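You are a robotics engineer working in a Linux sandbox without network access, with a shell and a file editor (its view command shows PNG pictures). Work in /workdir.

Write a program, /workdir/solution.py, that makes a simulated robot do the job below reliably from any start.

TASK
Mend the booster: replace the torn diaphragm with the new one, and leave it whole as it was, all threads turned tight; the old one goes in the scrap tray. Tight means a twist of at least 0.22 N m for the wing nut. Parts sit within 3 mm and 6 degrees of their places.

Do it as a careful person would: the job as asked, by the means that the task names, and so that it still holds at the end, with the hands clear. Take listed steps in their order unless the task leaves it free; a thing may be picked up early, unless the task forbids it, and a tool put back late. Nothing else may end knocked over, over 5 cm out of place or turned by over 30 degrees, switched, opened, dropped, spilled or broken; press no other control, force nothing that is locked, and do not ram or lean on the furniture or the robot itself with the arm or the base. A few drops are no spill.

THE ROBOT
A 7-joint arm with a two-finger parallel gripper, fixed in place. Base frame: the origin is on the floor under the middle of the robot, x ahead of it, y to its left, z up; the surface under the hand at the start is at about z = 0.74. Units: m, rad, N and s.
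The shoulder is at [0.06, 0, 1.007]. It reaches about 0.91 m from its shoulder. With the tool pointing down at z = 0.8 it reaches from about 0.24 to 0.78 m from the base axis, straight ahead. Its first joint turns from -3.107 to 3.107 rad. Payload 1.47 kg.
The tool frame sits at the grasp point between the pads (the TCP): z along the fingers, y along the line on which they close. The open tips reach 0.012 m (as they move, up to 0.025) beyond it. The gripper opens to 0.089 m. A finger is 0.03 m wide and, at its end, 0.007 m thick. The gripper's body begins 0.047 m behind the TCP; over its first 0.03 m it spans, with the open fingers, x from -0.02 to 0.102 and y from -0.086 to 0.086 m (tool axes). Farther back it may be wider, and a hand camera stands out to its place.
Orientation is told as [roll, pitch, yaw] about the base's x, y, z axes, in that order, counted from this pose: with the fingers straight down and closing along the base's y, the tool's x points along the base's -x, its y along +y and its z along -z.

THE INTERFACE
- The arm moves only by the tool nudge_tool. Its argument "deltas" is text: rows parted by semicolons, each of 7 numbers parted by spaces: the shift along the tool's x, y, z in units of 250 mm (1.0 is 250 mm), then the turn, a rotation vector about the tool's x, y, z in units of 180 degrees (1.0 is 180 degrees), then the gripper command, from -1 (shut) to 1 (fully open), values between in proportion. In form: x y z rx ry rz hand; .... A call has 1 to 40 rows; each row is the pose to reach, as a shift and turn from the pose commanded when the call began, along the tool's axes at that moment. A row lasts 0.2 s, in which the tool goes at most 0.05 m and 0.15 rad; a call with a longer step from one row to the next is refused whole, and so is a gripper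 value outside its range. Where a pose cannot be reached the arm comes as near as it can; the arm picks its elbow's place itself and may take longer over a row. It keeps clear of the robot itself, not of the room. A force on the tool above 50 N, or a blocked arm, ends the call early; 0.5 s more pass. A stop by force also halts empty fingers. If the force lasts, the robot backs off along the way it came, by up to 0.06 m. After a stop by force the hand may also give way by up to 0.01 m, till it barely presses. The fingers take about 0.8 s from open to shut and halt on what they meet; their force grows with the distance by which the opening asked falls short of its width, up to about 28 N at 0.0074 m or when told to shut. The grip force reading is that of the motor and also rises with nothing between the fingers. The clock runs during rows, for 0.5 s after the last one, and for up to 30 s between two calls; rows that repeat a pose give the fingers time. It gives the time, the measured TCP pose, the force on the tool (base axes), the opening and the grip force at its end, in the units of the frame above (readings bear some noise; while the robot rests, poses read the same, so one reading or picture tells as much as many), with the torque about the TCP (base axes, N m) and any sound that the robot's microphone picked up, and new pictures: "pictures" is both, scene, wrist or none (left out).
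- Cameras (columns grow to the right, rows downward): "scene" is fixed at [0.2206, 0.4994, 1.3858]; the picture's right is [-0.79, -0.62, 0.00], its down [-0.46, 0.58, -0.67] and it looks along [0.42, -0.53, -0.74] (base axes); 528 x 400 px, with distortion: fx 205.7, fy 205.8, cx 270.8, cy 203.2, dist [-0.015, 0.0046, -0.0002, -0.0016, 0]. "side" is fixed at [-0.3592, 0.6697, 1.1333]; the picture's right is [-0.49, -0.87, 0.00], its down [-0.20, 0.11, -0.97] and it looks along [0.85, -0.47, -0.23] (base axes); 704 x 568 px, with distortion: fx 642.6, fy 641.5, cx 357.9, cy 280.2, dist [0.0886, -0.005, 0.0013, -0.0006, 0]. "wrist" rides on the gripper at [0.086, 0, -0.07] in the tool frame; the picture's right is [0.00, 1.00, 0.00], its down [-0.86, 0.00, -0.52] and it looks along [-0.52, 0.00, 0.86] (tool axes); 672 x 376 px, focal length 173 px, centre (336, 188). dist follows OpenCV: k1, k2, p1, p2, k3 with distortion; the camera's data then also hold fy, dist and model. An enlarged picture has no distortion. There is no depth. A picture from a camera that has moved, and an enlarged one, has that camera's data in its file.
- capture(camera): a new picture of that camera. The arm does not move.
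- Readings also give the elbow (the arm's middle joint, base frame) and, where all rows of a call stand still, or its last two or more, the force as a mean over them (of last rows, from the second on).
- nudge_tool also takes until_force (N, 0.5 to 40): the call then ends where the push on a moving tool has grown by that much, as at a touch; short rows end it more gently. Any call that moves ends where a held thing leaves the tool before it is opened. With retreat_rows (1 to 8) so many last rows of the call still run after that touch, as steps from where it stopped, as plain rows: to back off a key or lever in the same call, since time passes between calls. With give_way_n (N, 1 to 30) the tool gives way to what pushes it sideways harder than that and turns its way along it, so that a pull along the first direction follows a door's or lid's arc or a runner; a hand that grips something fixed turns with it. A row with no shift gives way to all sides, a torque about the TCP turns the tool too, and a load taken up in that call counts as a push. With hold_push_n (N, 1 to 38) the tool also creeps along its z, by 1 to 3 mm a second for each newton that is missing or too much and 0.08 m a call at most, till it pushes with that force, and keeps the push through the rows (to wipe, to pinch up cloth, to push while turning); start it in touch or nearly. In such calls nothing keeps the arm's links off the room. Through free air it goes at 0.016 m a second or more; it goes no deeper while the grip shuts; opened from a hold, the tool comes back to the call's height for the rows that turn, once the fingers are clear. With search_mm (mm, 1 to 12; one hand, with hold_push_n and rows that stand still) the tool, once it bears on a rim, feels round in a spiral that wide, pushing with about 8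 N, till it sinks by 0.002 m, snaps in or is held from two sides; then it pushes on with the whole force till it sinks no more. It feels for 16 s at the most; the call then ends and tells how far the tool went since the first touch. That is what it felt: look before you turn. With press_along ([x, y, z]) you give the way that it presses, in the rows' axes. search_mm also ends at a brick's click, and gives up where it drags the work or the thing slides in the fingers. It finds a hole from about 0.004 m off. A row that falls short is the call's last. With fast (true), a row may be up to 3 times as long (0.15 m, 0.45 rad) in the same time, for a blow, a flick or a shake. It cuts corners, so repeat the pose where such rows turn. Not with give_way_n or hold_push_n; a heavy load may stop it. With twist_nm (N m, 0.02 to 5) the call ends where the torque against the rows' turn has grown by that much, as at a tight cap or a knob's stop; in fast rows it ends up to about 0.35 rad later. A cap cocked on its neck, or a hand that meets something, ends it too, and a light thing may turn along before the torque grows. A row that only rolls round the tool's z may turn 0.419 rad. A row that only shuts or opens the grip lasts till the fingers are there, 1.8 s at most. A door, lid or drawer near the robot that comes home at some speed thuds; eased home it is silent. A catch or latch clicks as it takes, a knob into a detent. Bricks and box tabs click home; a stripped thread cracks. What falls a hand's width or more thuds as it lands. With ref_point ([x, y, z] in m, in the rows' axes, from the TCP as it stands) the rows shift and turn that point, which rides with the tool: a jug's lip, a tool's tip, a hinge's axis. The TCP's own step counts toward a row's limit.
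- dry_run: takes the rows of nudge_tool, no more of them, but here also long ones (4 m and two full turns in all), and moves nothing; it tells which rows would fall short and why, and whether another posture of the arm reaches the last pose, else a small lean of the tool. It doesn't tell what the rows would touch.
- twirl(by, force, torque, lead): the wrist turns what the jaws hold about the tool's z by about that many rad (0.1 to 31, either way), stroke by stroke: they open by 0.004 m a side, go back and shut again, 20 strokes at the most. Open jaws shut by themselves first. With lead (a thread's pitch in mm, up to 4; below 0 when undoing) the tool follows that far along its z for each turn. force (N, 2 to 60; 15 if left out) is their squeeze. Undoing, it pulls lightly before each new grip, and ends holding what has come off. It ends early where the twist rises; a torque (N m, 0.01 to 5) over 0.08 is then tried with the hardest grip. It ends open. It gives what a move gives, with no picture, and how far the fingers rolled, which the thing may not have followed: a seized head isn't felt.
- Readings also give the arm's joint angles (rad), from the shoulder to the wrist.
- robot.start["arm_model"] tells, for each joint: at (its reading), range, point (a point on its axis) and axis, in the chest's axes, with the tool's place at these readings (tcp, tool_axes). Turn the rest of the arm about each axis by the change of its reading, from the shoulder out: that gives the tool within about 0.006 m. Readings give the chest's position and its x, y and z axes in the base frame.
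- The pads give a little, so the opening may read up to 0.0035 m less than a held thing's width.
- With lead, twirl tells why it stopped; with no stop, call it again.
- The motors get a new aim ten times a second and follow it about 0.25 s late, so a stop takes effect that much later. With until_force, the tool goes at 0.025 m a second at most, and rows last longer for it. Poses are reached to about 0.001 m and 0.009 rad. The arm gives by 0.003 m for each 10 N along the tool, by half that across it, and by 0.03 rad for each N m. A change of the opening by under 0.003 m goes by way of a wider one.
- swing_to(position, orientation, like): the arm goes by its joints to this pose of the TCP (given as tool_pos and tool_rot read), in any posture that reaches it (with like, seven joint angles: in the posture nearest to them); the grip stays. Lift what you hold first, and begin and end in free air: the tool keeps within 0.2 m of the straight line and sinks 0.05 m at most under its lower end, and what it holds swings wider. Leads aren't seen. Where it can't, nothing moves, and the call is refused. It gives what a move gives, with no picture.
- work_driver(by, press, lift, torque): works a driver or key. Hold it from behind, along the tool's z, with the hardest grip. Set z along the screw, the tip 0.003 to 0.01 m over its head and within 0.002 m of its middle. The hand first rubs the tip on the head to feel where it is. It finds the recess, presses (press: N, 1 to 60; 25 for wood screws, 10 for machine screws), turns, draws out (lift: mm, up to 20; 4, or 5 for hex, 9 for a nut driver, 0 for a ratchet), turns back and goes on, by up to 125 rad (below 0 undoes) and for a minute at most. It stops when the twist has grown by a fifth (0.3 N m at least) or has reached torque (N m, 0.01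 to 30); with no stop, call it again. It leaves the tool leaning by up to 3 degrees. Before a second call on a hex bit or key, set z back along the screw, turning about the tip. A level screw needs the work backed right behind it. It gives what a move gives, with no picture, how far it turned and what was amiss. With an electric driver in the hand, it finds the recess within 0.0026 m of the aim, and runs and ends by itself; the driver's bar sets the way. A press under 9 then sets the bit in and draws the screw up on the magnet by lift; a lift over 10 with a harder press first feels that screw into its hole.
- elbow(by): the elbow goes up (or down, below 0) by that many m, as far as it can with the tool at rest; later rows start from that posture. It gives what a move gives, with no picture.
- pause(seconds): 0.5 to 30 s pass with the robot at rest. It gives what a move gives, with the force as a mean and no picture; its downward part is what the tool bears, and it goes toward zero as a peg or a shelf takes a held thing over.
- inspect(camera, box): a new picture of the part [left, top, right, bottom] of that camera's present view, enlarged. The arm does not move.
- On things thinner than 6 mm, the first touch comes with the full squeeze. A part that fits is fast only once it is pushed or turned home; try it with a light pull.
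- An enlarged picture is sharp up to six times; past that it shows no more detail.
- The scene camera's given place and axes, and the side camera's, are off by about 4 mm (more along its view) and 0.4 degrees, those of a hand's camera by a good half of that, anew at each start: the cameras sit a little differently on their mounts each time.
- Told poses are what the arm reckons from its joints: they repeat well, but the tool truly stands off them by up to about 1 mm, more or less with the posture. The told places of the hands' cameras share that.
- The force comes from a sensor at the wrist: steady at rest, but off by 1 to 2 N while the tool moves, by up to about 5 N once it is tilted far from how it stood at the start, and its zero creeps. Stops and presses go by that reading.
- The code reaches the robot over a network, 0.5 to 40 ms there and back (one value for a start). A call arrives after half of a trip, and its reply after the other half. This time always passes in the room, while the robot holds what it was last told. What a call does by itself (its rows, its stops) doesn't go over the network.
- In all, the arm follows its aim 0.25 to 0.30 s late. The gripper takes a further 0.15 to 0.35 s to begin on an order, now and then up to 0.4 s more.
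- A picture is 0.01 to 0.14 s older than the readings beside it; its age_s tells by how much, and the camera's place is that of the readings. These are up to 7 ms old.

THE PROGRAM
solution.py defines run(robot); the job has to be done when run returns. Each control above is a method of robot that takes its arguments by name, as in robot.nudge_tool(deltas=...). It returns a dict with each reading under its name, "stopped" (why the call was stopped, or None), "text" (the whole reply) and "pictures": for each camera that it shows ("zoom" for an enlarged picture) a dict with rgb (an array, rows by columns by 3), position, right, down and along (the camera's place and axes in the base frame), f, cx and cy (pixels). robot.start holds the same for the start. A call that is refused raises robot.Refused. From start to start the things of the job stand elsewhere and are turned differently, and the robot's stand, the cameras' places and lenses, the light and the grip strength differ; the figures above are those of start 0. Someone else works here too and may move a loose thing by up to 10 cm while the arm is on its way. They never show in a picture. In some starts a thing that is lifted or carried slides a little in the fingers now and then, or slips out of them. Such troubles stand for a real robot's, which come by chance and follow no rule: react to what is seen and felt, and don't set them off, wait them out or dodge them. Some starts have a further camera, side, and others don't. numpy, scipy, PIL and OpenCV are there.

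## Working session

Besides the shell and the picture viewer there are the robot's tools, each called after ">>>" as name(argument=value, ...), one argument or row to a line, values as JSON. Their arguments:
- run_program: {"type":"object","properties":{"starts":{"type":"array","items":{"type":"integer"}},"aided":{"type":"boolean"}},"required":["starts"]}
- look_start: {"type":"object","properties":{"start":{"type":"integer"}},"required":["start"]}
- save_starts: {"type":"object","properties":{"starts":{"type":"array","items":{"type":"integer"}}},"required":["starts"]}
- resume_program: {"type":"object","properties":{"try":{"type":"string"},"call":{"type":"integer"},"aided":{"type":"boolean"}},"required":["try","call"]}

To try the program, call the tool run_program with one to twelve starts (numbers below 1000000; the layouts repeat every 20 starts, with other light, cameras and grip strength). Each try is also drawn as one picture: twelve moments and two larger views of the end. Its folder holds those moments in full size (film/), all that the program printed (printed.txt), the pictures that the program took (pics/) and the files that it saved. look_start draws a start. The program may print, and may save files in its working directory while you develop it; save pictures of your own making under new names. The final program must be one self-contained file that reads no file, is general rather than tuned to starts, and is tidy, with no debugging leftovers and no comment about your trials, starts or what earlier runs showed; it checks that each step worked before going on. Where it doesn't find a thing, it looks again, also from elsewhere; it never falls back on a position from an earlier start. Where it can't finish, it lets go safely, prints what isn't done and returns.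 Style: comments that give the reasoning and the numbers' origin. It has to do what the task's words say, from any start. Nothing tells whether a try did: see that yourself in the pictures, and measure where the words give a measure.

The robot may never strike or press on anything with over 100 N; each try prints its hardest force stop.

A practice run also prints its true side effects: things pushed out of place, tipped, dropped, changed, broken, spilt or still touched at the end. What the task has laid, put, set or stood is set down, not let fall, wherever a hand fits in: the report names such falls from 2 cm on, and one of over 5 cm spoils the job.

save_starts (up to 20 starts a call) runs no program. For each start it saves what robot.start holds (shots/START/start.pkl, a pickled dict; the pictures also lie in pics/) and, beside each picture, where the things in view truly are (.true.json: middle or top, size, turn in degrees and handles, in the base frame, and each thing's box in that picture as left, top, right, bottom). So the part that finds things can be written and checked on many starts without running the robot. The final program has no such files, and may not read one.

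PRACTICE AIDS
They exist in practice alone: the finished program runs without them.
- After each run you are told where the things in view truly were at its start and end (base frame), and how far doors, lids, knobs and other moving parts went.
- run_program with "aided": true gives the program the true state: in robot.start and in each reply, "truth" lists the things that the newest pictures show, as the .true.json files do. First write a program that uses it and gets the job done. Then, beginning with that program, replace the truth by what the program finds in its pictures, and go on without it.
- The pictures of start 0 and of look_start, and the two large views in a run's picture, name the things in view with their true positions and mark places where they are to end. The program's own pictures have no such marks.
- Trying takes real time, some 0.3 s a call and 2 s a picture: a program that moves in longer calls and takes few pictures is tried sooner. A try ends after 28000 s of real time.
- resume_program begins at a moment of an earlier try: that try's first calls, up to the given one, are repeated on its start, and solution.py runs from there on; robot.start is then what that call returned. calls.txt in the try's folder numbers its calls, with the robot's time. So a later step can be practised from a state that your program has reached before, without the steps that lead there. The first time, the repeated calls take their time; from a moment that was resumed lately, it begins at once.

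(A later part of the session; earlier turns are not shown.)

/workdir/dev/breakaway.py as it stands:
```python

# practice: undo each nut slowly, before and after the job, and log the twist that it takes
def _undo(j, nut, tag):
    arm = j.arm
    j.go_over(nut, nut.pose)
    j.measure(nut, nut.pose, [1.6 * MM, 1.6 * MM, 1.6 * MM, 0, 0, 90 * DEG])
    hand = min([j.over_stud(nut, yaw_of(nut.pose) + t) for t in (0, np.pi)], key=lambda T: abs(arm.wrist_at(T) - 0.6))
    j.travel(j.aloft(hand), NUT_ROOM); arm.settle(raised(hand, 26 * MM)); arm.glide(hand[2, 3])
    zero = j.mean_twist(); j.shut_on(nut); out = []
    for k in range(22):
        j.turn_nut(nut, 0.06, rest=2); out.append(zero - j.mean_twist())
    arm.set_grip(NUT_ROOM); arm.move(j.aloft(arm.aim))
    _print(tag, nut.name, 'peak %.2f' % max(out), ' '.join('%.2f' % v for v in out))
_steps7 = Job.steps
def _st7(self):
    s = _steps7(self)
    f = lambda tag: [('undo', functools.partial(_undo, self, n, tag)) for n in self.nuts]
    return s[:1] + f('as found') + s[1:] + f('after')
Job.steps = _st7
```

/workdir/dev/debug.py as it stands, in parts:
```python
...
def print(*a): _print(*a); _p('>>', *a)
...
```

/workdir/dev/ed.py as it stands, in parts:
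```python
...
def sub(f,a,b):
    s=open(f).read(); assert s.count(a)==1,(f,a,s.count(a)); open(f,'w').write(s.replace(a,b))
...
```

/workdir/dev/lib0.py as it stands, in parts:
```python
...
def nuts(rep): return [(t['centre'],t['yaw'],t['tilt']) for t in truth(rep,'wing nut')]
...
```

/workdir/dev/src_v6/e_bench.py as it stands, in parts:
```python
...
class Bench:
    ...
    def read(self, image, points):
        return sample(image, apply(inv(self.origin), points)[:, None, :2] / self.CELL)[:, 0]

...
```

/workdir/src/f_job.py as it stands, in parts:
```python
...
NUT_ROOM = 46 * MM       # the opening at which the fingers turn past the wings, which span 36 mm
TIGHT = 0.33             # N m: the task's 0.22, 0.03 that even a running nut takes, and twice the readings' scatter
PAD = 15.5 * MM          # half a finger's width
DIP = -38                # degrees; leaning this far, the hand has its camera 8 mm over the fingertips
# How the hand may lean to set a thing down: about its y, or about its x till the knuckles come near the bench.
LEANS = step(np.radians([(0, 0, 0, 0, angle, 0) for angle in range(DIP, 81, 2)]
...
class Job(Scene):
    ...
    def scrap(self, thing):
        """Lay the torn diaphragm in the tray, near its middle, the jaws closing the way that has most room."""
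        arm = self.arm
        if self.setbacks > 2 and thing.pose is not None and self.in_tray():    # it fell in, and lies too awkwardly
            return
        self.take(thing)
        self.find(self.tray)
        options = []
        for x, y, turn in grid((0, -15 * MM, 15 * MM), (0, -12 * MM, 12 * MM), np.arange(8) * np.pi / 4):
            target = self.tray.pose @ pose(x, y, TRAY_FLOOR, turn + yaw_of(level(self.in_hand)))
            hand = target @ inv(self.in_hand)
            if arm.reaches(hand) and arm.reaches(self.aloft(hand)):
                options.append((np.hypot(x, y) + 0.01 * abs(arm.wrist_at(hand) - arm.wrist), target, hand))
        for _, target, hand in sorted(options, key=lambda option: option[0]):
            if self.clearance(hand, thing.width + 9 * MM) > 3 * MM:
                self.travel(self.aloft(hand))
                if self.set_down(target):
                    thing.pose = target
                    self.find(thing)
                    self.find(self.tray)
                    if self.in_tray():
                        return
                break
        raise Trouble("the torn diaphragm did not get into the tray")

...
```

>>> resume_program(
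  try="033_start3",
  call=757,
  aided=true,
)

```text
start 3: the program ran to its end; ended at 1614 s after 286 calls; force stops 0; side effects: none; picture: runs/035_start3/film.png
truly, at the start (base frame, m): diaphragm middle [0.43, -0.089, 0.749], turned 148.0 degrees; valve plate middle [0.565, -0.1, 0.837], turned -90.0 degrees; pump head middle [0.565, -0.1, 0.86], turned -90.0 degrees; clamp bar middle [0.565, -0.1, 0.881], turned -90.0 degrees; wing nut middle [0.565, -0.064, 0.897], turned -90.0 degrees; wing nut middle [0.565, -0.136, 0.897], turned -90.0 degrees; torn diaphragm middle [0.565, -0.1, 0.821], turned -90.0 degrees; scrap top [0.575, -0.34, 0.744], turned -90.0 degrees; scrap tray middle [0.575, -0.34, 0.752], turned -90.0 degrees
truly, at the end (base frame, m): diaphragm middle [0.565, -0.1, 0.821], turned 150.0 degrees; valve plate middle [0.565, -0.1, 0.837], turned -90.0 degrees; pump head middle [0.565, -0.1, 0.86], turned -90.0 degrees; clamp bar middle [0.565, -0.1, 0.881], turned -90.0 degrees; wing nut middle [0.565, -0.064, 0.897], turned -35.0 degrees; wing nut middle [0.565, -0.136, 0.897], turned -21.0 degrees; torn diaphragm middle [0.575, -0.34, 0.753], turned -45.0 degrees; scrap top [0.575, -0.34, 0.744], turned -90.0 degrees; leaflet middle [0.861, -0.113, 0.873], turned -94.0 degrees; scrap tray middle [0.575, -0.34, 0.752], turned -90.0 degrees
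   second wing nut (35.1 0.1 145.6 y-66.7 t0.0)
grip 27.7
0.00 w14.7 f28  | -0.02 w14.7 f28  | -0.09 w14.4 f28  | 0.41 w14.7 f28  | 0.43 w14.7 f28  | 0.47 w14.7 f28  | 0.50 w14.7 f28  | 0.59 w15.4 f28  | 0.68 w15.4 f28  | 0.68 w15.4 f28  | 0.79 w15.4 f28  | 
   first wing nut (-36.8 -0.1 145.5 y-81.4 t0.0)
grip 27.8
-0.00 w14.7 f28  | -0.05 w14.7 f28  | -0.08 w14.4 f28  | 0.57 w15.4 f28  | 0.69 w15.4 f28  | 0.67 w15.4 f28  | 0.77 w15.4 f27  | 0.84 w15.7 f28  | 0.90 w15.7 f28  | 0.97 w17.6 f28  | 1.02 w18.9 f28  | 0.92 w20.5 f28  | 0.88 w21.8 f28  | 0.82 w22.7 f28  | 
Could not lab: the arm does not reach that far
   second wing nut (35.7 0.0 146.3 y-109.0 t0.0)
grip 27.9
-0.01 w14.7 f28  | -0.05 w14.7 f28  | -0.02 w14.4 f28  | 0.84 w15.7 f28  | 
   first wing nut (-36.7 -0.2 145.6 y-124.5 t0.0)
grip 28.0
0.04 w14.7 f28  | -0.06 w14.7 f28  | -0.10 w14.4 f28  | 0.82 w15.4 f28  | 1.02 w17.6 f28  | 0.92 w19.5 f28  | 0.90 w21.1 f28  | 0.84 w22.4 f28  | 
   first wing nut (-36.9 -0.4 145.5 y-133.9 t0.0)
undo first wing nut 0.06 0.01 -0.04 -0.03 -0.07 -0.07 0.29 0.76 0.89 0.92 | sd 4 3 2 4 5 9 15 11 9
The booster is mended.
cpu 4
```

```bash
cd /workdir && grep -B8 -A6 "Could not lab" runs/035_start3/log.txt | cut -c1-330; grep -h "turn_nut.*-0.0[48]00" runs/0{24,27,33}_start*/log.txt | awk '{print $(NF-2)}' | sort -n | sed -n '1p;$p'
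```

```text
1433.5 c890 mean_twist  -> 1.035 
1435.7 c892 turn_nut first wing nut -0.1000 ->  (-36.9 -0.8 173.0 y-148.2 t0.0) F[-0.4  0.9  0.6] Tz0.95 w20.5 j7 0.81 el 0.03
1438.7 c895 mean_twist  -> 0.9349999999999999 
1440.9 c897 turn_nut first wing nut -0.1000 ->  (-37.9 -1.5 173.0 y-153.9 t0.3) F[-3.6  4.   1.6] Tz0.93 w21.8 j7 0.91 el 0.03
1444.0 c900 mean_twist  -> 0.895 
1446.2 c902 turn_nut first wing nut -0.1000 ->  (-39.3 -2.0 172.8 y-159.7 t0.3) F[-5.5  5.9  2.5] Tz0.87 w22.7 j7 1.01 el 0.03
1449.3 c905 mean_twist  -> 0.8374999999999999 
1452.5 c907   !! ["out of reach, approached as far as the arm can: row 1 (row 1: the arm can't take that pose from this posture; short by 0.0 m and 0.052 rad)"]
1452.5 c907 >> Could not lab: the arm does not reach that far
1452.5 c907 let_go 
1458.3 c911   locate v80 NUT (35.7 0.0 146.3 y-109.0 t0.0) q0.80 moved [-0.32  0.48  0.66  0.    0.   20.69]
1464.1 c914 settle (36.0 -0.0 199.7 y-109.0 t0.0) ->  (35.6 0.3 199.5 y-108.8 t0.2) F[-0.2  0.4  0.6] Tz0.01 w46.1 j7 -0.01 el 0.02
1465.9 c915 glide 0.9138 -> True (35.6 0.3 173.7 y-108.8 t0.3) F[-0.1  0.   0.5] Tz0.02 w46.1 j7 -0.02 el 0.03
1469.0 c918 mean_twist  -> 0.0125 
1470.8 c919 shut_on second wing nut ->  (35.8 0.3 174.0 y-108.8 t0.2) F[-0.1  0.   0.6] Tz0.03 w14.7 j7 -0.02 el 0.03
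-1.57
0.35grep: runs/027_start*/log.txt: No such file or directory
```

```bash
cd /workdir && cat > solution.py <<'EOF'
def run(robot):
    r = robot.nudge_tool(deltas=";".join(["0 0 0 0 0 0 -1"] * 8))
    print("grip", r["finger_force"], robot.pause(seconds=1)["finger_force"])
EOF
```

```text
(no output)
```

>>> run_program(
  starts=[1,2,3,4,5,6,7,28,29,31,32,33],
  aided=true,
)

```text
start 1: the program ran to its end; ended at 4 s after 2 calls; force stops 0; side effects: none; picture: runs/036_start1/film.png
truly, at the start (base frame, m): diaphragm middle [0.472, 0.302, 0.749], turned -118.0 degrees; valve plate middle [0.435, 0.435, 0.837], turned -45.0 degrees; pump head middle [0.435, 0.435, 0.86], turned -45.0 degrees; clamp bar middle [0.435, 0.435, 0.881], turned -45.0 degrees; wing nut middle [0.409, 0.46, 0.897], turned -45.0 degrees; wing nut middle [0.46, 0.41, 0.897], turned -45.0 degrees; torn diaphragm middle [0.435, 0.435, 0.821], turned -45.0 degrees; scrap top [0.612, 0.272, 0.744], turned -45.0 degrees; scrap tray middle [0.612, 0.272, 0.752], turned -45.0 degrees
truly, at the end (base frame, m): diaphragm middle [0.472, 0.302, 0.749], turned -118.0 degrees; valve plate middle [0.435, 0.435, 0.837], turned -45.0 degrees; pump head middle [0.435, 0.435, 0.86], turned -45.0 degrees; clamp bar middle [0.435, 0.435, 0.881], turned -45.0 degrees; wing nut middle [0.409, 0.46, 0.897], turned -45.0 degrees; wing nut middle [0.46, 0.41, 0.897], turned -45.0 degrees; torn diaphragm middle [0.435, 0.435, 0.821], turned -45.0 degrees; scrap top [0.612, 0.272, 0.744], turned -45.0 degrees; scrap tray middle [0.612, 0.272, 0.752], turned -45.0 degrees
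grip 21.2 21.4

start 2: the program ran to its end; ended at 5 s after 2 calls; force stops 0; side effects: none; picture: runs/036_start2/film.png
truly, at the start (base frame, m): diaphragm middle [0.174, 0.466, 0.749], turned 103.0 degrees; valve plate middle [0.399, 0.4, 0.837], turned -45.0 degrees; pump head middle [0.399, 0.4, 0.86], turned -45.0 degrees; clamp bar middle [0.399, 0.4, 0.881], turned -45.0 degrees; wing nut middle [0.374, 0.425, 0.897], turned -45.0 degrees; wing nut middle [0.425, 0.374, 0.897], turned -45.0 degrees; torn diaphragm middle [0.399, 0.4, 0.821], turned -45.0 degrees; scrap top [0.576, 0.237, 0.744], turned -45.0 degrees; scrap tray middle [0.576, 0.237, 0.752], turned -45.0 degrees
truly, at the end (base frame, m): diaphragm middle [0.174, 0.466, 0.749], turned 103.0 degrees; valve plate middle [0.399, 0.4, 0.837], turned -45.0 degrees; pump head middle [0.399, 0.4, 0.86], turned -45.0 degrees; clamp bar middle [0.399, 0.4, 0.881], turned -45.0 degrees; wing nut middle [0.374, 0.425, 0.897], turned -45.0 degrees; wing nut middle [0.425, 0.374, 0.897], turned -45.0 degrees; torn diaphragm middle [0.399, 0.4, 0.821], turned -45.0 degrees; scrap top [0.576, 0.237, 0.744], turned -45.0 degrees; scrap tray middle [0.576, 0.237, 0.752], turned -45.0 degrees
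grip 22.9 22.8

start 3: the program ran to its end; ended at 5 s after 2 calls; force stops 0; side effects: none; picture: runs/036_start3/film.png
truly, at the start (base frame, m): diaphragm middle [0.43, -0.089, 0.749], turned 148.0 degrees; valve plate middle [0.565, -0.1, 0.837], turned -90.0 degrees; pump head middle [0.565, -0.1, 0.86], turned -90.0 degrees; clamp bar middle [0.565, -0.1, 0.881], turned -90.0 degrees; wing nut middle [0.565, -0.064, 0.897], turned -90.0 degrees; wing nut middle [0.565, -0.136, 0.897], turned -90.0 degrees; torn diaphragm middle [0.565, -0.1, 0.821], turned -90.0 degrees; scrap top [0.575, -0.34, 0.744], turned -90.0 degrees; scrap tray middle [0.575, -0.34, 0.752], turned -90.0 degrees
truly, at the end (base frame, m): diaphragm middle [0.43, -0.089, 0.749], turned 148.0 degrees; valve plate middle [0.565, -0.1, 0.837], turned -90.0 degrees; pump head middle [0.565, -0.1, 0.86], turned -90.0 degrees; clamp bar middle [0.565, -0.1, 0.881], turned -90.0 degrees; wing nut middle [0.565, -0.064, 0.897], turned -90.0 degrees; wing nut middle [0.565, -0.136, 0.897], turned -90.0 degrees; torn diaphragm middle [0.565, -0.1, 0.821], turned -90.0 degrees; scrap top [0.575, -0.34, 0.744], turned -90.0 degrees; scrap tray middle [0.575, -0.34, 0.752], turned -90.0 degrees
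grip 22.8 22.6

start 4: the program ran to its end; ended at 5 s after 2 calls; force stops 0; side effects: none; picture: runs/036_start4/film.png
truly, at the start (base frame, m): diaphragm middle [0.506, -0.147, 0.749], turned 69.0 degrees; valve plate middle [0.615, -0.1, 0.837], turned -90.0 degrees; pump head middle [0.615, -0.1, 0.86], turned -90.0 degrees; clamp bar middle [0.615, -0.1, 0.881], turned -90.0 degrees; wing nut middle [0.615, -0.064, 0.897], turned -90.0 degrees; wing nut middle [0.615, -0.136, 0.897], turned -90.0 degrees; torn diaphragm middle [0.615, -0.1, 0.821], turned -90.0 degrees; scrap top [0.625, -0.34, 0.744], turned -90.0 degrees
truly, at the end (base frame, m): diaphragm middle [0.506, -0.147, 0.749], turned 69.0 degrees; valve plate middle [0.615, -0.1, 0.837], turned -90.0 degrees; pump head middle [0.615, -0.1, 0.86], turned -90.0 degrees; clamp bar middle [0.615, -0.1, 0.881], turned -90.0 degrees; wing nut middle [0.615, -0.064, 0.897], turned -90.0 degrees; wing nut middle [0.615, -0.136, 0.897], turned -90.0 degrees; torn diaphragm middle [0.615, -0.1, 0.821], turned -90.0 degrees; scrap top [0.625, -0.34, 0.744], turned -90.0 degrees
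grip 22.7 22.6

start 5: the program ran to its end; ended at 5 s after 2 calls; force stops 0; side effects: none; picture: runs/036_start5/film.png
truly, at the start (base frame, m): diaphragm middle [0.323, 0.216, 0.749], turned -42.0 degrees; valve plate middle [0.435, 0.294, 0.837], turned -45.0 degrees; pump head middle [0.435, 0.294, 0.86], turned -45.0 degrees; clamp bar middle [0.435, 0.294, 0.881], turned -45.0 degrees; wing nut middle [0.409, 0.319, 0.897], turned -45.0 degrees; wing nut middle [0.46, 0.268, 0.897], turned -45.0 degrees; torn diaphragm middle [0.435, 0.294, 0.821], turned -45.0 degrees; scrap top [0.612, 0.131, 0.744], turned -45.0 degrees; red plug middle [0.684, -0.125, 0.746], turned 45.0 degrees; scrap tray middle [0.612, 0.131, 0.752], turned -45.0 degrees
truly, at the end (base frame, m): diaphragm middle [0.323, 0.216, 0.749], turned -42.0 degrees; valve plate middle [0.435, 0.294, 0.837], turned -45.0 degrees; pump head middle [0.435, 0.294, 0.86], turned -45.0 degrees; clamp bar middle [0.435, 0.294, 0.881], turned -45.0 degrees; wing nut middle [0.409, 0.319, 0.897], turned -45.0 degrees; wing nut middle [0.46, 0.268, 0.897], turned -45.0 degrees; torn diaphragm middle [0.435, 0.294, 0.821], turned -45.0 degrees; scrap top [0.612, 0.131, 0.744], turned -45.0 degrees; red plug middle [0.684, -0.125, 0.746], turned 45.0 degrees; scrap tray middle [0.612, 0.131, 0.752], turned -45.0 degrees
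grip 22.1 22.4

start 6: the program ran to its end; ended at 5 s after 2 calls; force stops 0; side effects: none; picture: runs/036_start6/film.png
truly, at the start (base frame, m): diaphragm middle [0.36, 0.49, 0.749], turned 108.0 degrees; valve plate middle [0.435, 0.293, 0.837], turned -45.0 degrees; pump head middle [0.435, 0.293, 0.86], turned -45.0 degrees; clamp bar middle [0.435, 0.293, 0.881], turned -45.0 degrees; wing nut middle [0.409, 0.319, 0.897], turned -45.0 degrees; wing nut middle [0.46, 0.268, 0.897], turned -45.0 degrees; torn diaphragm middle [0.435, 0.293, 0.821], turned -45.0 degrees; scrap top [0.612, 0.131, 0.744], turned -45.0 degrees
truly, at the end (base frame, m): diaphragm middle [0.36, 0.49, 0.749], turned 108.0 degrees; valve plate middle [0.435, 0.293, 0.837], turned -45.0 degrees; pump head middle [0.435, 0.293, 0.86], turned -45.0 degrees; clamp bar middle [0.435, 0.293, 0.881], turned -45.0 degrees; wing nut middle [0.409, 0.319, 0.897], turned -45.0 degrees; wing nut middle [0.46, 0.268, 0.897], turned -45.0 degrees; torn diaphragm middle [0.435, 0.293, 0.821], turned -45.0 degrees; scrap top [0.612, 0.131, 0.744], turned -45.0 degrees
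grip 22.4 22.8

start 7: the program ran to its end; ended at 5 s after 2 calls; force stops 0; side effects: none; picture: runs/036_start7/film.png
truly, at the start (base frame, m): diaphragm middle [0.439, 0.258, 0.749], turned -125.0 degrees; valve plate middle [0.364, 0.364, 0.837], turned -45.0 degrees; pump head middle [0.364, 0.364, 0.86], turned -45.0 degrees; clamp bar middle [0.364, 0.364, 0.881], turned -45.0 degrees; wing nut middle [0.339, 0.39, 0.897], turned -45.0 degrees; wing nut middle [0.39, 0.339, 0.897], turned -45.0 degrees; torn diaphragm middle [0.364, 0.364, 0.821], turned -45.0 degrees; scrap top [0.541, 0.202, 0.744], turned -45.0 degrees; scrap tray middle [0.541, 0.202, 0.752], turned -45.0 degrees; leaflet middle [0.597, 0.409, 0.873], turned -43.0 degrees
truly, at the end (base frame, m): diaphragm middle [0.439, 0.258, 0.749], turned -125.0 degrees; valve plate middle [0.364, 0.364, 0.837], turned -45.0 degrees; pump head middle [0.364, 0.364, 0.86], turned -45.0 degrees; clamp bar middle [0.364, 0.364, 0.881], turned -45.0 degrees; wing nut middle [0.339, 0.39, 0.897], turned -45.0 degrees; wing nut middle [0.39, 0.339, 0.897], turned -45.0 degrees; torn diaphragm middle [0.364, 0.364, 0.821], turned -45.0 degrees; scrap top [0.541, 0.202, 0.744], turned -45.0 degrees; scrap tray middle [0.541, 0.202, 0.752], turned -45.0 degrees; leaflet middle [0.597, 0.409, 0.873], turned -43.0 degrees
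grip 19.1 19.2

start 28: the program ran to its end; ended at 5 s after 2 calls; force stops 0; side effects: none; picture: runs/036_start28/film.png
truly, at the start (base frame, m): diaphragm middle [0.452, 0.228, 0.749], turned -46.0 degrees; valve plate middle [0.541, 0.329, 0.837], turned -45.0 degrees; pump head middle [0.541, 0.329, 0.86], turned -45.0 degrees; clamp bar middle [0.541, 0.329, 0.881], turned -45.0 degrees; wing nut middle [0.515, 0.354, 0.897], turned -45.0 degrees; wing nut middle [0.566, 0.303, 0.897], turned -45.0 degrees; torn diaphragm middle [0.541, 0.329, 0.821], turned -45.0 degrees; scrap top [0.718, 0.166, 0.744], turned -45.0 degrees
truly, at the end (base frame, m): diaphragm middle [0.452, 0.228, 0.749], turned -46.0 degrees; valve plate middle [0.541, 0.329, 0.837], turned -45.0 degrees; pump head middle [0.541, 0.329, 0.86], turned -45.0 degrees; clamp bar middle [0.541, 0.329, 0.881], turned -45.0 degrees; wing nut middle [0.515, 0.354, 0.897], turned -45.0 degrees; wing nut middle [0.566, 0.303, 0.897], turned -45.0 degrees; torn diaphragm middle [0.541, 0.329, 0.821], turned -45.0 degrees; scrap top [0.718, 0.166, 0.744], turned -45.0 degrees
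grip 22.8 22.9

start 29: the program ran to its end; ended at 5 s after 2 calls; force stops 0; side effects: none; picture: runs/036_start29/film.png
truly, at the start (base frame, m): diaphragm middle [0.346, 0.274, 0.749], turned 4.0 degrees; valve plate middle [0.435, 0.364, 0.837], turned -45.0 degrees; pump head middle [0.435, 0.364, 0.86], turned -45.0 degrees; clamp bar middle [0.435, 0.364, 0.881], turned -45.0 degrees; wing nut middle [0.409, 0.39, 0.897], turned -45.0 degrees; wing nut middle [0.46, 0.339, 0.897], turned -45.0 degrees; torn diaphragm middle [0.435, 0.364, 0.821], turned -45.0 degrees; scrap top [0.612, 0.202, 0.744], turned -45.0 degrees
truly, at the end (base frame, m): diaphragm middle [0.346, 0.274, 0.749], turned 4.0 degrees; valve plate middle [0.435, 0.364, 0.837], turned -45.0 degrees; pump head middle [0.435, 0.364, 0.86], turned -45.0 degrees; clamp bar middle [0.435, 0.364, 0.881], turned -45.0 degrees; wing nut middle [0.409, 0.39, 0.897], turned -45.0 degrees; wing nut middle [0.46, 0.339, 0.897], turned -45.0 degrees; torn diaphragm middle [0.435, 0.364, 0.821], turned -45.0 degrees; scrap top [0.612, 0.202, 0.744], turned -45.0 degrees
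grip 22.5 22.9

start 31: the program ran to its end; ended at 5 s after 2 calls; force stops 0; side effects: none; picture: runs/036_start31/film.png
truly, at the start (base frame, m): diaphragm middle [0.243, 0.331, 0.749], turned -17.0 degrees; valve plate middle [0.364, 0.364, 0.837], turned -45.0 degrees; pump head middle [0.364, 0.364, 0.86], turned -45.0 degrees; clamp bar middle [0.364, 0.364, 0.881], turned -45.0 degrees; wing nut middle [0.339, 0.39, 0.897], turned -45.0 degrees; wing nut middle [0.39, 0.339, 0.897], turned -45.0 degrees; torn diaphragm middle [0.364, 0.364, 0.821], turned -45.0 degrees; scrap top [0.541, 0.202, 0.744], turned -45.0 degrees; leaflet middle [0.53, 0.491, 0.873], turned -48.0 degrees
truly, at the end (base frame, m): diaphragm middle [0.243, 0.331, 0.749], turned -17.0 degrees; valve plate middle [0.364, 0.364, 0.837], turned -45.0 degrees; pump head middle [0.364, 0.364, 0.86], turned -45.0 degrees; clamp bar middle [0.364, 0.364, 0.881], turned -45.0 degrees; wing nut middle [0.339, 0.39, 0.897], turned -45.0 degrees; wing nut middle [0.39, 0.339, 0.897], turned -45.0 degrees; torn diaphragm middle [0.364, 0.364, 0.821], turned -45.0 degrees; scrap top [0.541, 0.202, 0.744], turned -45.0 degrees; leaflet middle [0.53, 0.491, 0.873], turned -48.0 degrees
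grip 18.4 19.0

start 32: the program ran to its end; ended at 5 s after 2 calls; force stops 0; side effects: none; picture: runs/036_start32/film.png
truly, at the start (base frame, m): diaphragm middle [0.405, 0.365, 0.749], turned -54.0 degrees; valve plate middle [0.541, 0.4, 0.837], turned -45.0 degrees; pump head middle [0.541, 0.4, 0.86], turned -45.0 degrees; clamp bar middle [0.541, 0.4, 0.881], turned -45.0 degrees; wing nut middle [0.515, 0.425, 0.897], turned -45.0 degrees; wing nut middle [0.566, 0.374, 0.897], turned -45.0 degrees; torn diaphragm middle [0.541, 0.4, 0.821], turned -45.0 degrees; scrap top [0.718, 0.237, 0.744], turned -45.0 degrees
truly, at the end (base frame, m): diaphragm middle [0.405, 0.365, 0.749], turned -54.0 degrees; valve plate middle [0.541, 0.4, 0.837], turned -45.0 degrees; pump head middle [0.541, 0.4, 0.86], turned -45.0 degrees; clamp bar middle [0.541, 0.4, 0.881], turned -45.0 degrees; wing nut middle [0.515, 0.425, 0.897], turned -45.0 degrees; wing nut middle [0.566, 0.374, 0.897], turned -45.0 degrees; torn diaphragm middle [0.541, 0.4, 0.821], turned -45.0 degrees; scrap top [0.718, 0.237, 0.744], turned -45.0 degrees
grip 22.8 22.8

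start 33: the program ran to its end; ended at 5 s after 2 calls; force stops 0; side effects: none; picture: runs/036_start33/film.png
truly, at the start (base frame, m): diaphragm middle [0.677, -0.102, 0.749], turned -157.0 degrees; valve plate middle [0.665, 0.0, 0.837], turned -90.0 degrees; pump head middle [0.665, 0.0, 0.86], turned -90.0 degrees; clamp bar middle [0.665, 0.0, 0.881], turned -90.0 degrees; wing nut middle [0.665, 0.036, 0.897], turned -90.0 degrees; wing nut middle [0.665, -0.036, 0.897], turned -90.0 degrees; torn diaphragm middle [0.665, 0.0, 0.821], turned -90.0 degrees; scrap top [0.675, -0.24, 0.744], turned -90.0 degrees
truly, at the end (base frame, m): diaphragm middle [0.677, -0.102, 0.749], turned -157.0 degrees; valve plate middle [0.665, 0.0, 0.837], turned -90.0 degrees; pump head middle [0.665, 0.0, 0.86], turned -90.0 degrees; clamp bar middle [0.665, 0.0, 0.881], turned -90.0 degrees; wing nut middle [0.665, 0.036, 0.897], turned -90.0 degrees; wing nut middle [0.665, -0.036, 0.897], turned -90.0 degrees; torn diaphragm middle [0.665, 0.0, 0.821], turned -90.0 degrees; scrap top [0.675, -0.24, 0.744], turned -90.0 degrees
grip 22.7 22.2
```

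```bash
cd /workdir && python3 - <<'EOF'
exec(open('dev/ed.py').read())
sub(F,"""TIGHT = 0.33             # N m: the task's 0.22, 0.03 that even a running nut takes, and twice the readings' scatter
""","""# The task asks for 0.22 N m. A nut holds by up to 0.15 less than the twist that turned it in, and a mean
# of readings scatters by 0.04. The fingers can give 0.8 or more, which does the thread no harm.
TIGHT = 0.5
""")
s=open(F).read()
# keep the one-line constants together
a=s.index('# The task asks'); b=s.index('PAD = ')
blk=s[a:b]; s=s[:a]+s[b:]
s=s.replace('# How the hand may lean',blk+'# How the hand may lean'); open(F,'w').write(s)
s=open('dev/breakaway.py').read()
s=s.replace('range(22)','range(8)').replace("for n in self.nuts]","for n in self.nuts[::-1]]").replace("s[:1] + f('as found') + s[1:] + f('after')","s + f('after')")
open('dev/breakaway.py','w').write(s)
EOF
sed -n 1,20p src/f_job.py; dev/build.sh dev/breakaway.py
```

```text
# --------------------------------------------------------------------------------------
# The job.
# --------------------------------------------------------------------------------------

PITCH = 1.0 * MM         # of the studs' thread
THREAD_TOP = 152.1       # a nut slides down the stud's plain tip to this height (mm), and takes the thread there
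NUT_ROOM = 46 * MM       # the opening at which the fingers turn past the wings, which span 36 mm
PAD = 15.5 * MM          # half a finger's width
DIP = -38                # degrees; leaning this far, the hand has its camera 8 mm over the fingertips
# The task asks for 0.22 N m. A nut holds by up to 0.15 less than the twist that turned it in, and a mean
# of readings scatters by 0.04. The fingers can give 0.8 or more, which does the thread no harm.
TIGHT = 0.5
# How the hand may lean to set a thing down: about its y, or about its x till the knuckles come near the bench.
LEANS = step(np.radians([(0, 0, 0, 0, angle, 0) for angle in range(DIP, 81, 2)]
                        + [(0, 0, 0, angle, 0, 0) for angle in (-45, 45)]))


class Job(Scene):

    # ---- taking things ----
2034 lines
```

>>> run_program(
  starts=[7,31,3,17,12,5],
  aided=true,
)

```text
start 7: the program ran to its end; ended at 1152 s after 650 calls; force stops 0; side effects: none; picture: runs/037_start7/film.png
truly, at the start (base frame, m): diaphragm middle [0.439, 0.258, 0.749], turned -125.0 degrees; valve plate middle [0.364, 0.364, 0.837], turned -45.0 degrees; pump head middle [0.364, 0.364, 0.86], turned -45.0 degrees; clamp bar middle [0.364, 0.364, 0.881], turned -45.0 degrees; wing nut middle [0.339, 0.39, 0.897], turned -45.0 degrees; wing nut middle [0.39, 0.339, 0.897], turned -45.0 degrees; torn diaphragm middle [0.364, 0.364, 0.821], turned -45.0 degrees; scrap top [0.541, 0.202, 0.744], turned -45.0 degrees; scrap tray middle [0.541, 0.202, 0.752], turned -45.0 degrees; leaflet middle [0.597, 0.409, 0.873], turned -43.0 degrees
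truly, at the end (base frame, m): diaphragm middle [0.364, 0.364, 0.821], turned 75.0 degrees; valve plate middle [0.364, 0.365, 0.837], turned -45.0 degrees; pump head middle [0.364, 0.365, 0.86], turned -45.0 degrees; clamp bar middle [0.364, 0.364, 0.881], turned -45.0 degrees; wing nut middle [0.339, 0.39, 0.897], turned 56.0 degrees; wing nut middle [0.39, 0.339, 0.897], turned 76.0 degrees; torn diaphragm middle [0.539, 0.203, 0.753], turned 88.0 degrees; scrap top [0.541, 0.202, 0.744], turned -45.0 degrees; leaflet middle [0.597, 0.409, 0.873], turned -43.0 degrees; scrap tray middle [0.541, 0.202, 0.752], turned -45.0 degrees
after second wing nut peak 0.40 -0.03 -0.03 -0.03 -0.07 0.01 0.30 0.40 0.36
after first wing nut peak 0.56 0.01 0.00 -0.07 -0.05 -0.10 0.30 0.56 0.55
The booster is mended.
cpu 70

start 31: the program ran to its end; ended at 1122 s after 644 calls; force stops 0; side effects: none; picture: runs/037_start31/film.png
truly, at the start (base frame, m): diaphragm middle [0.243, 0.331, 0.749], turned -17.0 degrees; valve plate middle [0.364, 0.364, 0.837], turned -45.0 degrees; pump head middle [0.364, 0.364, 0.86], turned -45.0 degrees; clamp bar middle [0.364, 0.364, 0.881], turned -45.0 degrees; wing nut middle [0.339, 0.39, 0.897], turned -45.0 degrees; wing nut middle [0.39, 0.339, 0.897], turned -45.0 degrees; torn diaphragm middle [0.364, 0.364, 0.821], turned -45.0 degrees; scrap top [0.541, 0.202, 0.744], turned -45.0 degrees; leaflet middle [0.53, 0.491, 0.873], turned -48.0 degrees
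truly, at the end (base frame, m): diaphragm middle [0.363, 0.364, 0.821], turned -45.0 degrees; valve plate middle [0.364, 0.365, 0.837], turned -45.0 degrees; pump head middle [0.364, 0.364, 0.86], turned -45.0 degrees; clamp bar middle [0.364, 0.364, 0.881], turned -45.0 degrees; wing nut middle [0.339, 0.39, 0.897], turned 53.0 degrees; wing nut middle [0.39, 0.339, 0.897], turned 77.0 degrees; torn diaphragm middle [0.54, 0.203, 0.753], turned 88.0 degrees; scrap top [0.541, 0.202, 0.744], turned -45.0 degrees; leaflet middle [0.53, 0.491, 0.873], turned -48.0 degrees; scrap tray middle [0.541, 0.202, 0.752], turned -45.0 degrees
after second wing nut peak 0.37 0.04 -0.04 -0.08 -0.08 -0.04 0.25 0.31 0.37
after first wing nut peak 0.56 -0.04 -0.05 -0.01 -0.07 -0.04 0.33 0.56 0.53
The booster is mended.
cpu 67

start 3: the program ran to its end; ended at 1139 s after 637 calls; force stops 0; side effects: none; picture: runs/037_start3/film.png
truly, at the start (base frame, m): diaphragm middle [0.43, -0.089, 0.749], turned 148.0 degrees; valve plate middle [0.565, -0.1, 0.837], turned -90.0 degrees; pump head middle [0.565, -0.1, 0.86], turned -90.0 degrees; clamp bar middle [0.565, -0.1, 0.881], turned -90.0 degrees; wing nut middle [0.565, -0.064, 0.897], turned -90.0 degrees; wing nut middle [0.565, -0.136, 0.897], turned -90.0 degrees; torn diaphragm middle [0.565, -0.1, 0.821], turned -90.0 degrees; scrap top [0.575, -0.34, 0.744], turned -90.0 degrees; scrap tray middle [0.575, -0.34, 0.752], turned -90.0 degrees
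truly, at the end (base frame, m): diaphragm middle [0.565, -0.1, 0.821], turned 150.0 degrees; valve plate middle [0.566, -0.1, 0.837], turned -90.0 degrees; pump head middle [0.566, -0.1, 0.86], turned -90.0 degrees; clamp bar middle [0.565, -0.101, 0.881], turned -91.0 degrees; wing nut middle [0.565, -0.064, 0.897], turned -12.0 degrees; wing nut middle [0.565, -0.136, 0.897], turned 16.0 degrees; torn diaphragm middle [0.575, -0.34, 0.753], turned -45.0 degrees; scrap top [0.575, -0.34, 0.744], turned -90.0 degrees; leaflet middle [0.861, -0.113, 0.873], turned -94.0 degrees; scrap tray middle [0.575, -0.34, 0.752], turned -90.0 degrees
after second wing nut peak 0.41 -0.01 -0.01 -0.04 -0.06 0.01 0.33 0.41 0.37
after first wing nut peak 0.63 0.04 -0.03 -0.03 -0.03 -0.05 0.37 0.63 0.57
The booster is mended.
cpu 67

start 17: the program ran to its end; ended at 1117 s after 629 calls; force stops 0; side effects: none; picture: runs/037_start17/film.png
truly, at the start (base frame, m): diaphragm middle [0.588, 0.432, 0.749], turned 153.0 degrees; valve plate middle [0.465, 0.35, 0.837], turned -90.0 degrees; pump head middle [0.465, 0.35, 0.86], turned -90.0 degrees; clamp bar middle [0.465, 0.35, 0.881], turned -90.0 degrees; wing nut middle [0.465, 0.386, 0.897], turned -90.0 degrees; wing nut middle [0.465, 0.314, 0.897], turned -90.0 degrees; torn diaphragm middle [0.465, 0.35, 0.821], turned -90.0 degrees; scrap top [0.475, 0.11, 0.744], turned -90.0 degrees
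truly, at the end (base frame, m): diaphragm middle [0.465, 0.35, 0.821], turned 149.0 degrees; valve plate middle [0.466, 0.35, 0.837], turned -90.0 degrees; pump head middle [0.465, 0.35, 0.86], turned -90.0 degrees; clamp bar middle [0.465, 0.35, 0.881], turned -90.0 degrees; wing nut middle [0.465, 0.386, 0.897], turned -140.0 degrees; wing nut middle [0.465, 0.314, 0.897], turned -112.0 degrees; torn diaphragm middle [0.475, 0.11, 0.753], turned -48.0 degrees; scrap top [0.475, 0.11, 0.744], turned -90.0 degrees; leaflet middle [0.766, 0.406, 0.873], turned -86.0 degrees; scrap tray middle [0.475, 0.11, 0.752], turned -90.0 degrees
after second wing nut peak 0.34 0.01 -0.01 -0.03 -0.05 -0.06 0.18 0.34 0.31
after first wing nut peak 0.53 0.01 -0.04 -0.03 -0.04 -0.11 0.29 0.53 0.51
The booster is mended.
cpu 71

start 12: the program ran to its end; ended at 1139 s after 656 calls; force stops 0; side effects: none; picture: runs/037_start12/film.png
truly, at the start (base frame, m): diaphragm middle [0.405, 0.365, 0.749], turned -54.0 degrees; valve plate middle [0.541, 0.4, 0.837], turned -45.0 degrees; pump head middle [0.541, 0.4, 0.86], turned -45.0 degrees; clamp bar middle [0.541, 0.4, 0.881], turned -45.0 degrees; wing nut middle [0.515, 0.425, 0.897], turned -45.0 degrees; wing nut middle [0.566, 0.374, 0.897], turned -45.0 degrees; torn diaphragm middle [0.541, 0.4, 0.821], turned -45.0 degrees; scrap top [0.718, 0.237, 0.744], turned -45.0 degrees
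truly, at the end (base frame, m): diaphragm middle [0.541, 0.399, 0.821], turned -45.0 degrees; valve plate middle [0.541, 0.4, 0.837], turned -45.0 degrees; pump head middle [0.541, 0.4, 0.86], turned -45.0 degrees; clamp bar middle [0.541, 0.4, 0.881], turned -45.0 degrees; wing nut middle [0.515, 0.425, 0.897], turned -144.0 degrees; wing nut middle [0.566, 0.374, 0.897], turned 68.0 degrees; torn diaphragm middle [0.717, 0.237, 0.753], turned -90.0 degrees; scrap top [0.718, 0.237, 0.744], turned -45.0 degrees; leaflet middle [0.746, 0.596, 0.873], turned -35.0 degrees; scrap tray middle [0.718, 0.237, 0.752], turned -45.0 degrees
after second wing nut peak 0.36 0.01 -0.03 -0.04 -0.06 -0.07 0.33 0.34 0.36
after first wing nut peak 0.56 0.03 0.01 -0.02 -0.07 -0.06 0.29 0.54 0.56
The booster is mended.
cpu 66

start 5: the program ran to its end; ended at 1166 s after 646 calls; force stops 0; side effects: none; picture: runs/037_start5/film.png
truly, at the start (base frame, m): diaphragm middle [0.323, 0.216, 0.749], turned -42.0 degrees; valve plate middle [0.435, 0.294, 0.837], turned -45.0 degrees; pump head middle [0.435, 0.294, 0.86], turned -45.0 degrees; clamp bar middle [0.435, 0.294, 0.881], turned -45.0 degrees; wing nut middle [0.409, 0.319, 0.897], turned -45.0 degrees; wing nut middle [0.46, 0.268, 0.897], turned -45.0 degrees; torn diaphragm middle [0.435, 0.294, 0.821], turned -45.0 degrees; scrap top [0.612, 0.131, 0.744], turned -45.0 degrees; red plug middle [0.684, -0.125, 0.746], turned 45.0 degrees; scrap tray middle [0.612, 0.131, 0.752], turned -45.0 degrees
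truly, at the end (base frame, m): diaphragm middle [0.435, 0.293, 0.821], turned -45.0 degrees; valve plate middle [0.435, 0.293, 0.837], turned -45.0 degrees; pump head middle [0.435, 0.294, 0.86], turned -45.0 degrees; clamp bar middle [0.435, 0.293, 0.881], turned -45.0 degrees; wing nut middle [0.409, 0.319, 0.897], turned 39.0 degrees; wing nut middle [0.46, 0.268, 0.897], turned 74.0 degrees; torn diaphragm middle [0.612, 0.131, 0.753], turned -90.0 degrees; scrap top [0.612, 0.131, 0.744], turned -45.0 degrees; scrap tray middle [0.612, 0.131, 0.752], turned -45.0 degrees; leaflet middle [0.757, 0.439, 0.873], turned -39.0 degrees
Could not screw on the second wing nut: the second wing nut is no longer where it was
after second wing nut peak 0.32 0.01 0.00 -0.04 -0.04 -0.03 0.32 0.29 0.32
after first wing nut peak 0.53 0.00 -0.06 -0.06 -0.06 -0.12 0.36 0.51 0.53
The booster is mended.
cpu 109
```

```bash
cd /workdir && ls && ls dev && cat dev/build.sh && grep -n "TIGHT" -r src | head -20
```

```text
dev
pics
runs
shots
solution.py
src
start0
v
M0.npy
M1.npy
b1.py
b2.py
breakaway.py
build.sh
debug.py
dr.py
drop.py
drops.py
e1.py
e2.py
e3.py
e4.py
e5.py
e6.py
e7.py
e8.py
ed.py
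env.py
fake.py
final_v4.py
final_v6.py
lg.py
lib0.py
m1.py
m2.py
m3.py
m4.py
m5.py
m6.py
m7.py
m8.py
mid.py
mos.py
ortho_starts.py
ov.py
p1.py
par.py
resume.py
sl.py
slips.py
src_v1
src_v2
src_v3
src_v4
src_v5
src_v6
t1.py
t2.py
t3.py
tr.py
twistlab.py
viz.py
x1.py
#!/bin/bash
# build.sh [final]
cd /workdir
python3 - "$@" <<'PY'
import glob,sys
s='\n\n\n'.join(open(f).read().strip('\n') for f in sorted(glob.glob('src/*.py')))+'\n'
if 'final' not in sys.argv: s+=open('dev/debug.py').read()
for a in sys.argv[1:]:
    if a.endswith('.py'): s+=open(a).read()
open('solution.py','w').write(s); compile(s,'solution.py','exec'); print(len(s.split('\n')),'lines')
PY
src/f_job.py:12:TIGHT = 0.5
src/f_job.py:506:            self.stroke(nut, -1, twist_nm=TIGHT)
src/f_job.py:536:            self.turn_nut(nut, -0.08 if arm.twist - zero < TIGHT - 0.1 else -0.04, rest=2)
src/f_job.py:537:            if arm.twist - zero > TIGHT - 0.05 and self.mean_twist() - zero > TIGHT:
```

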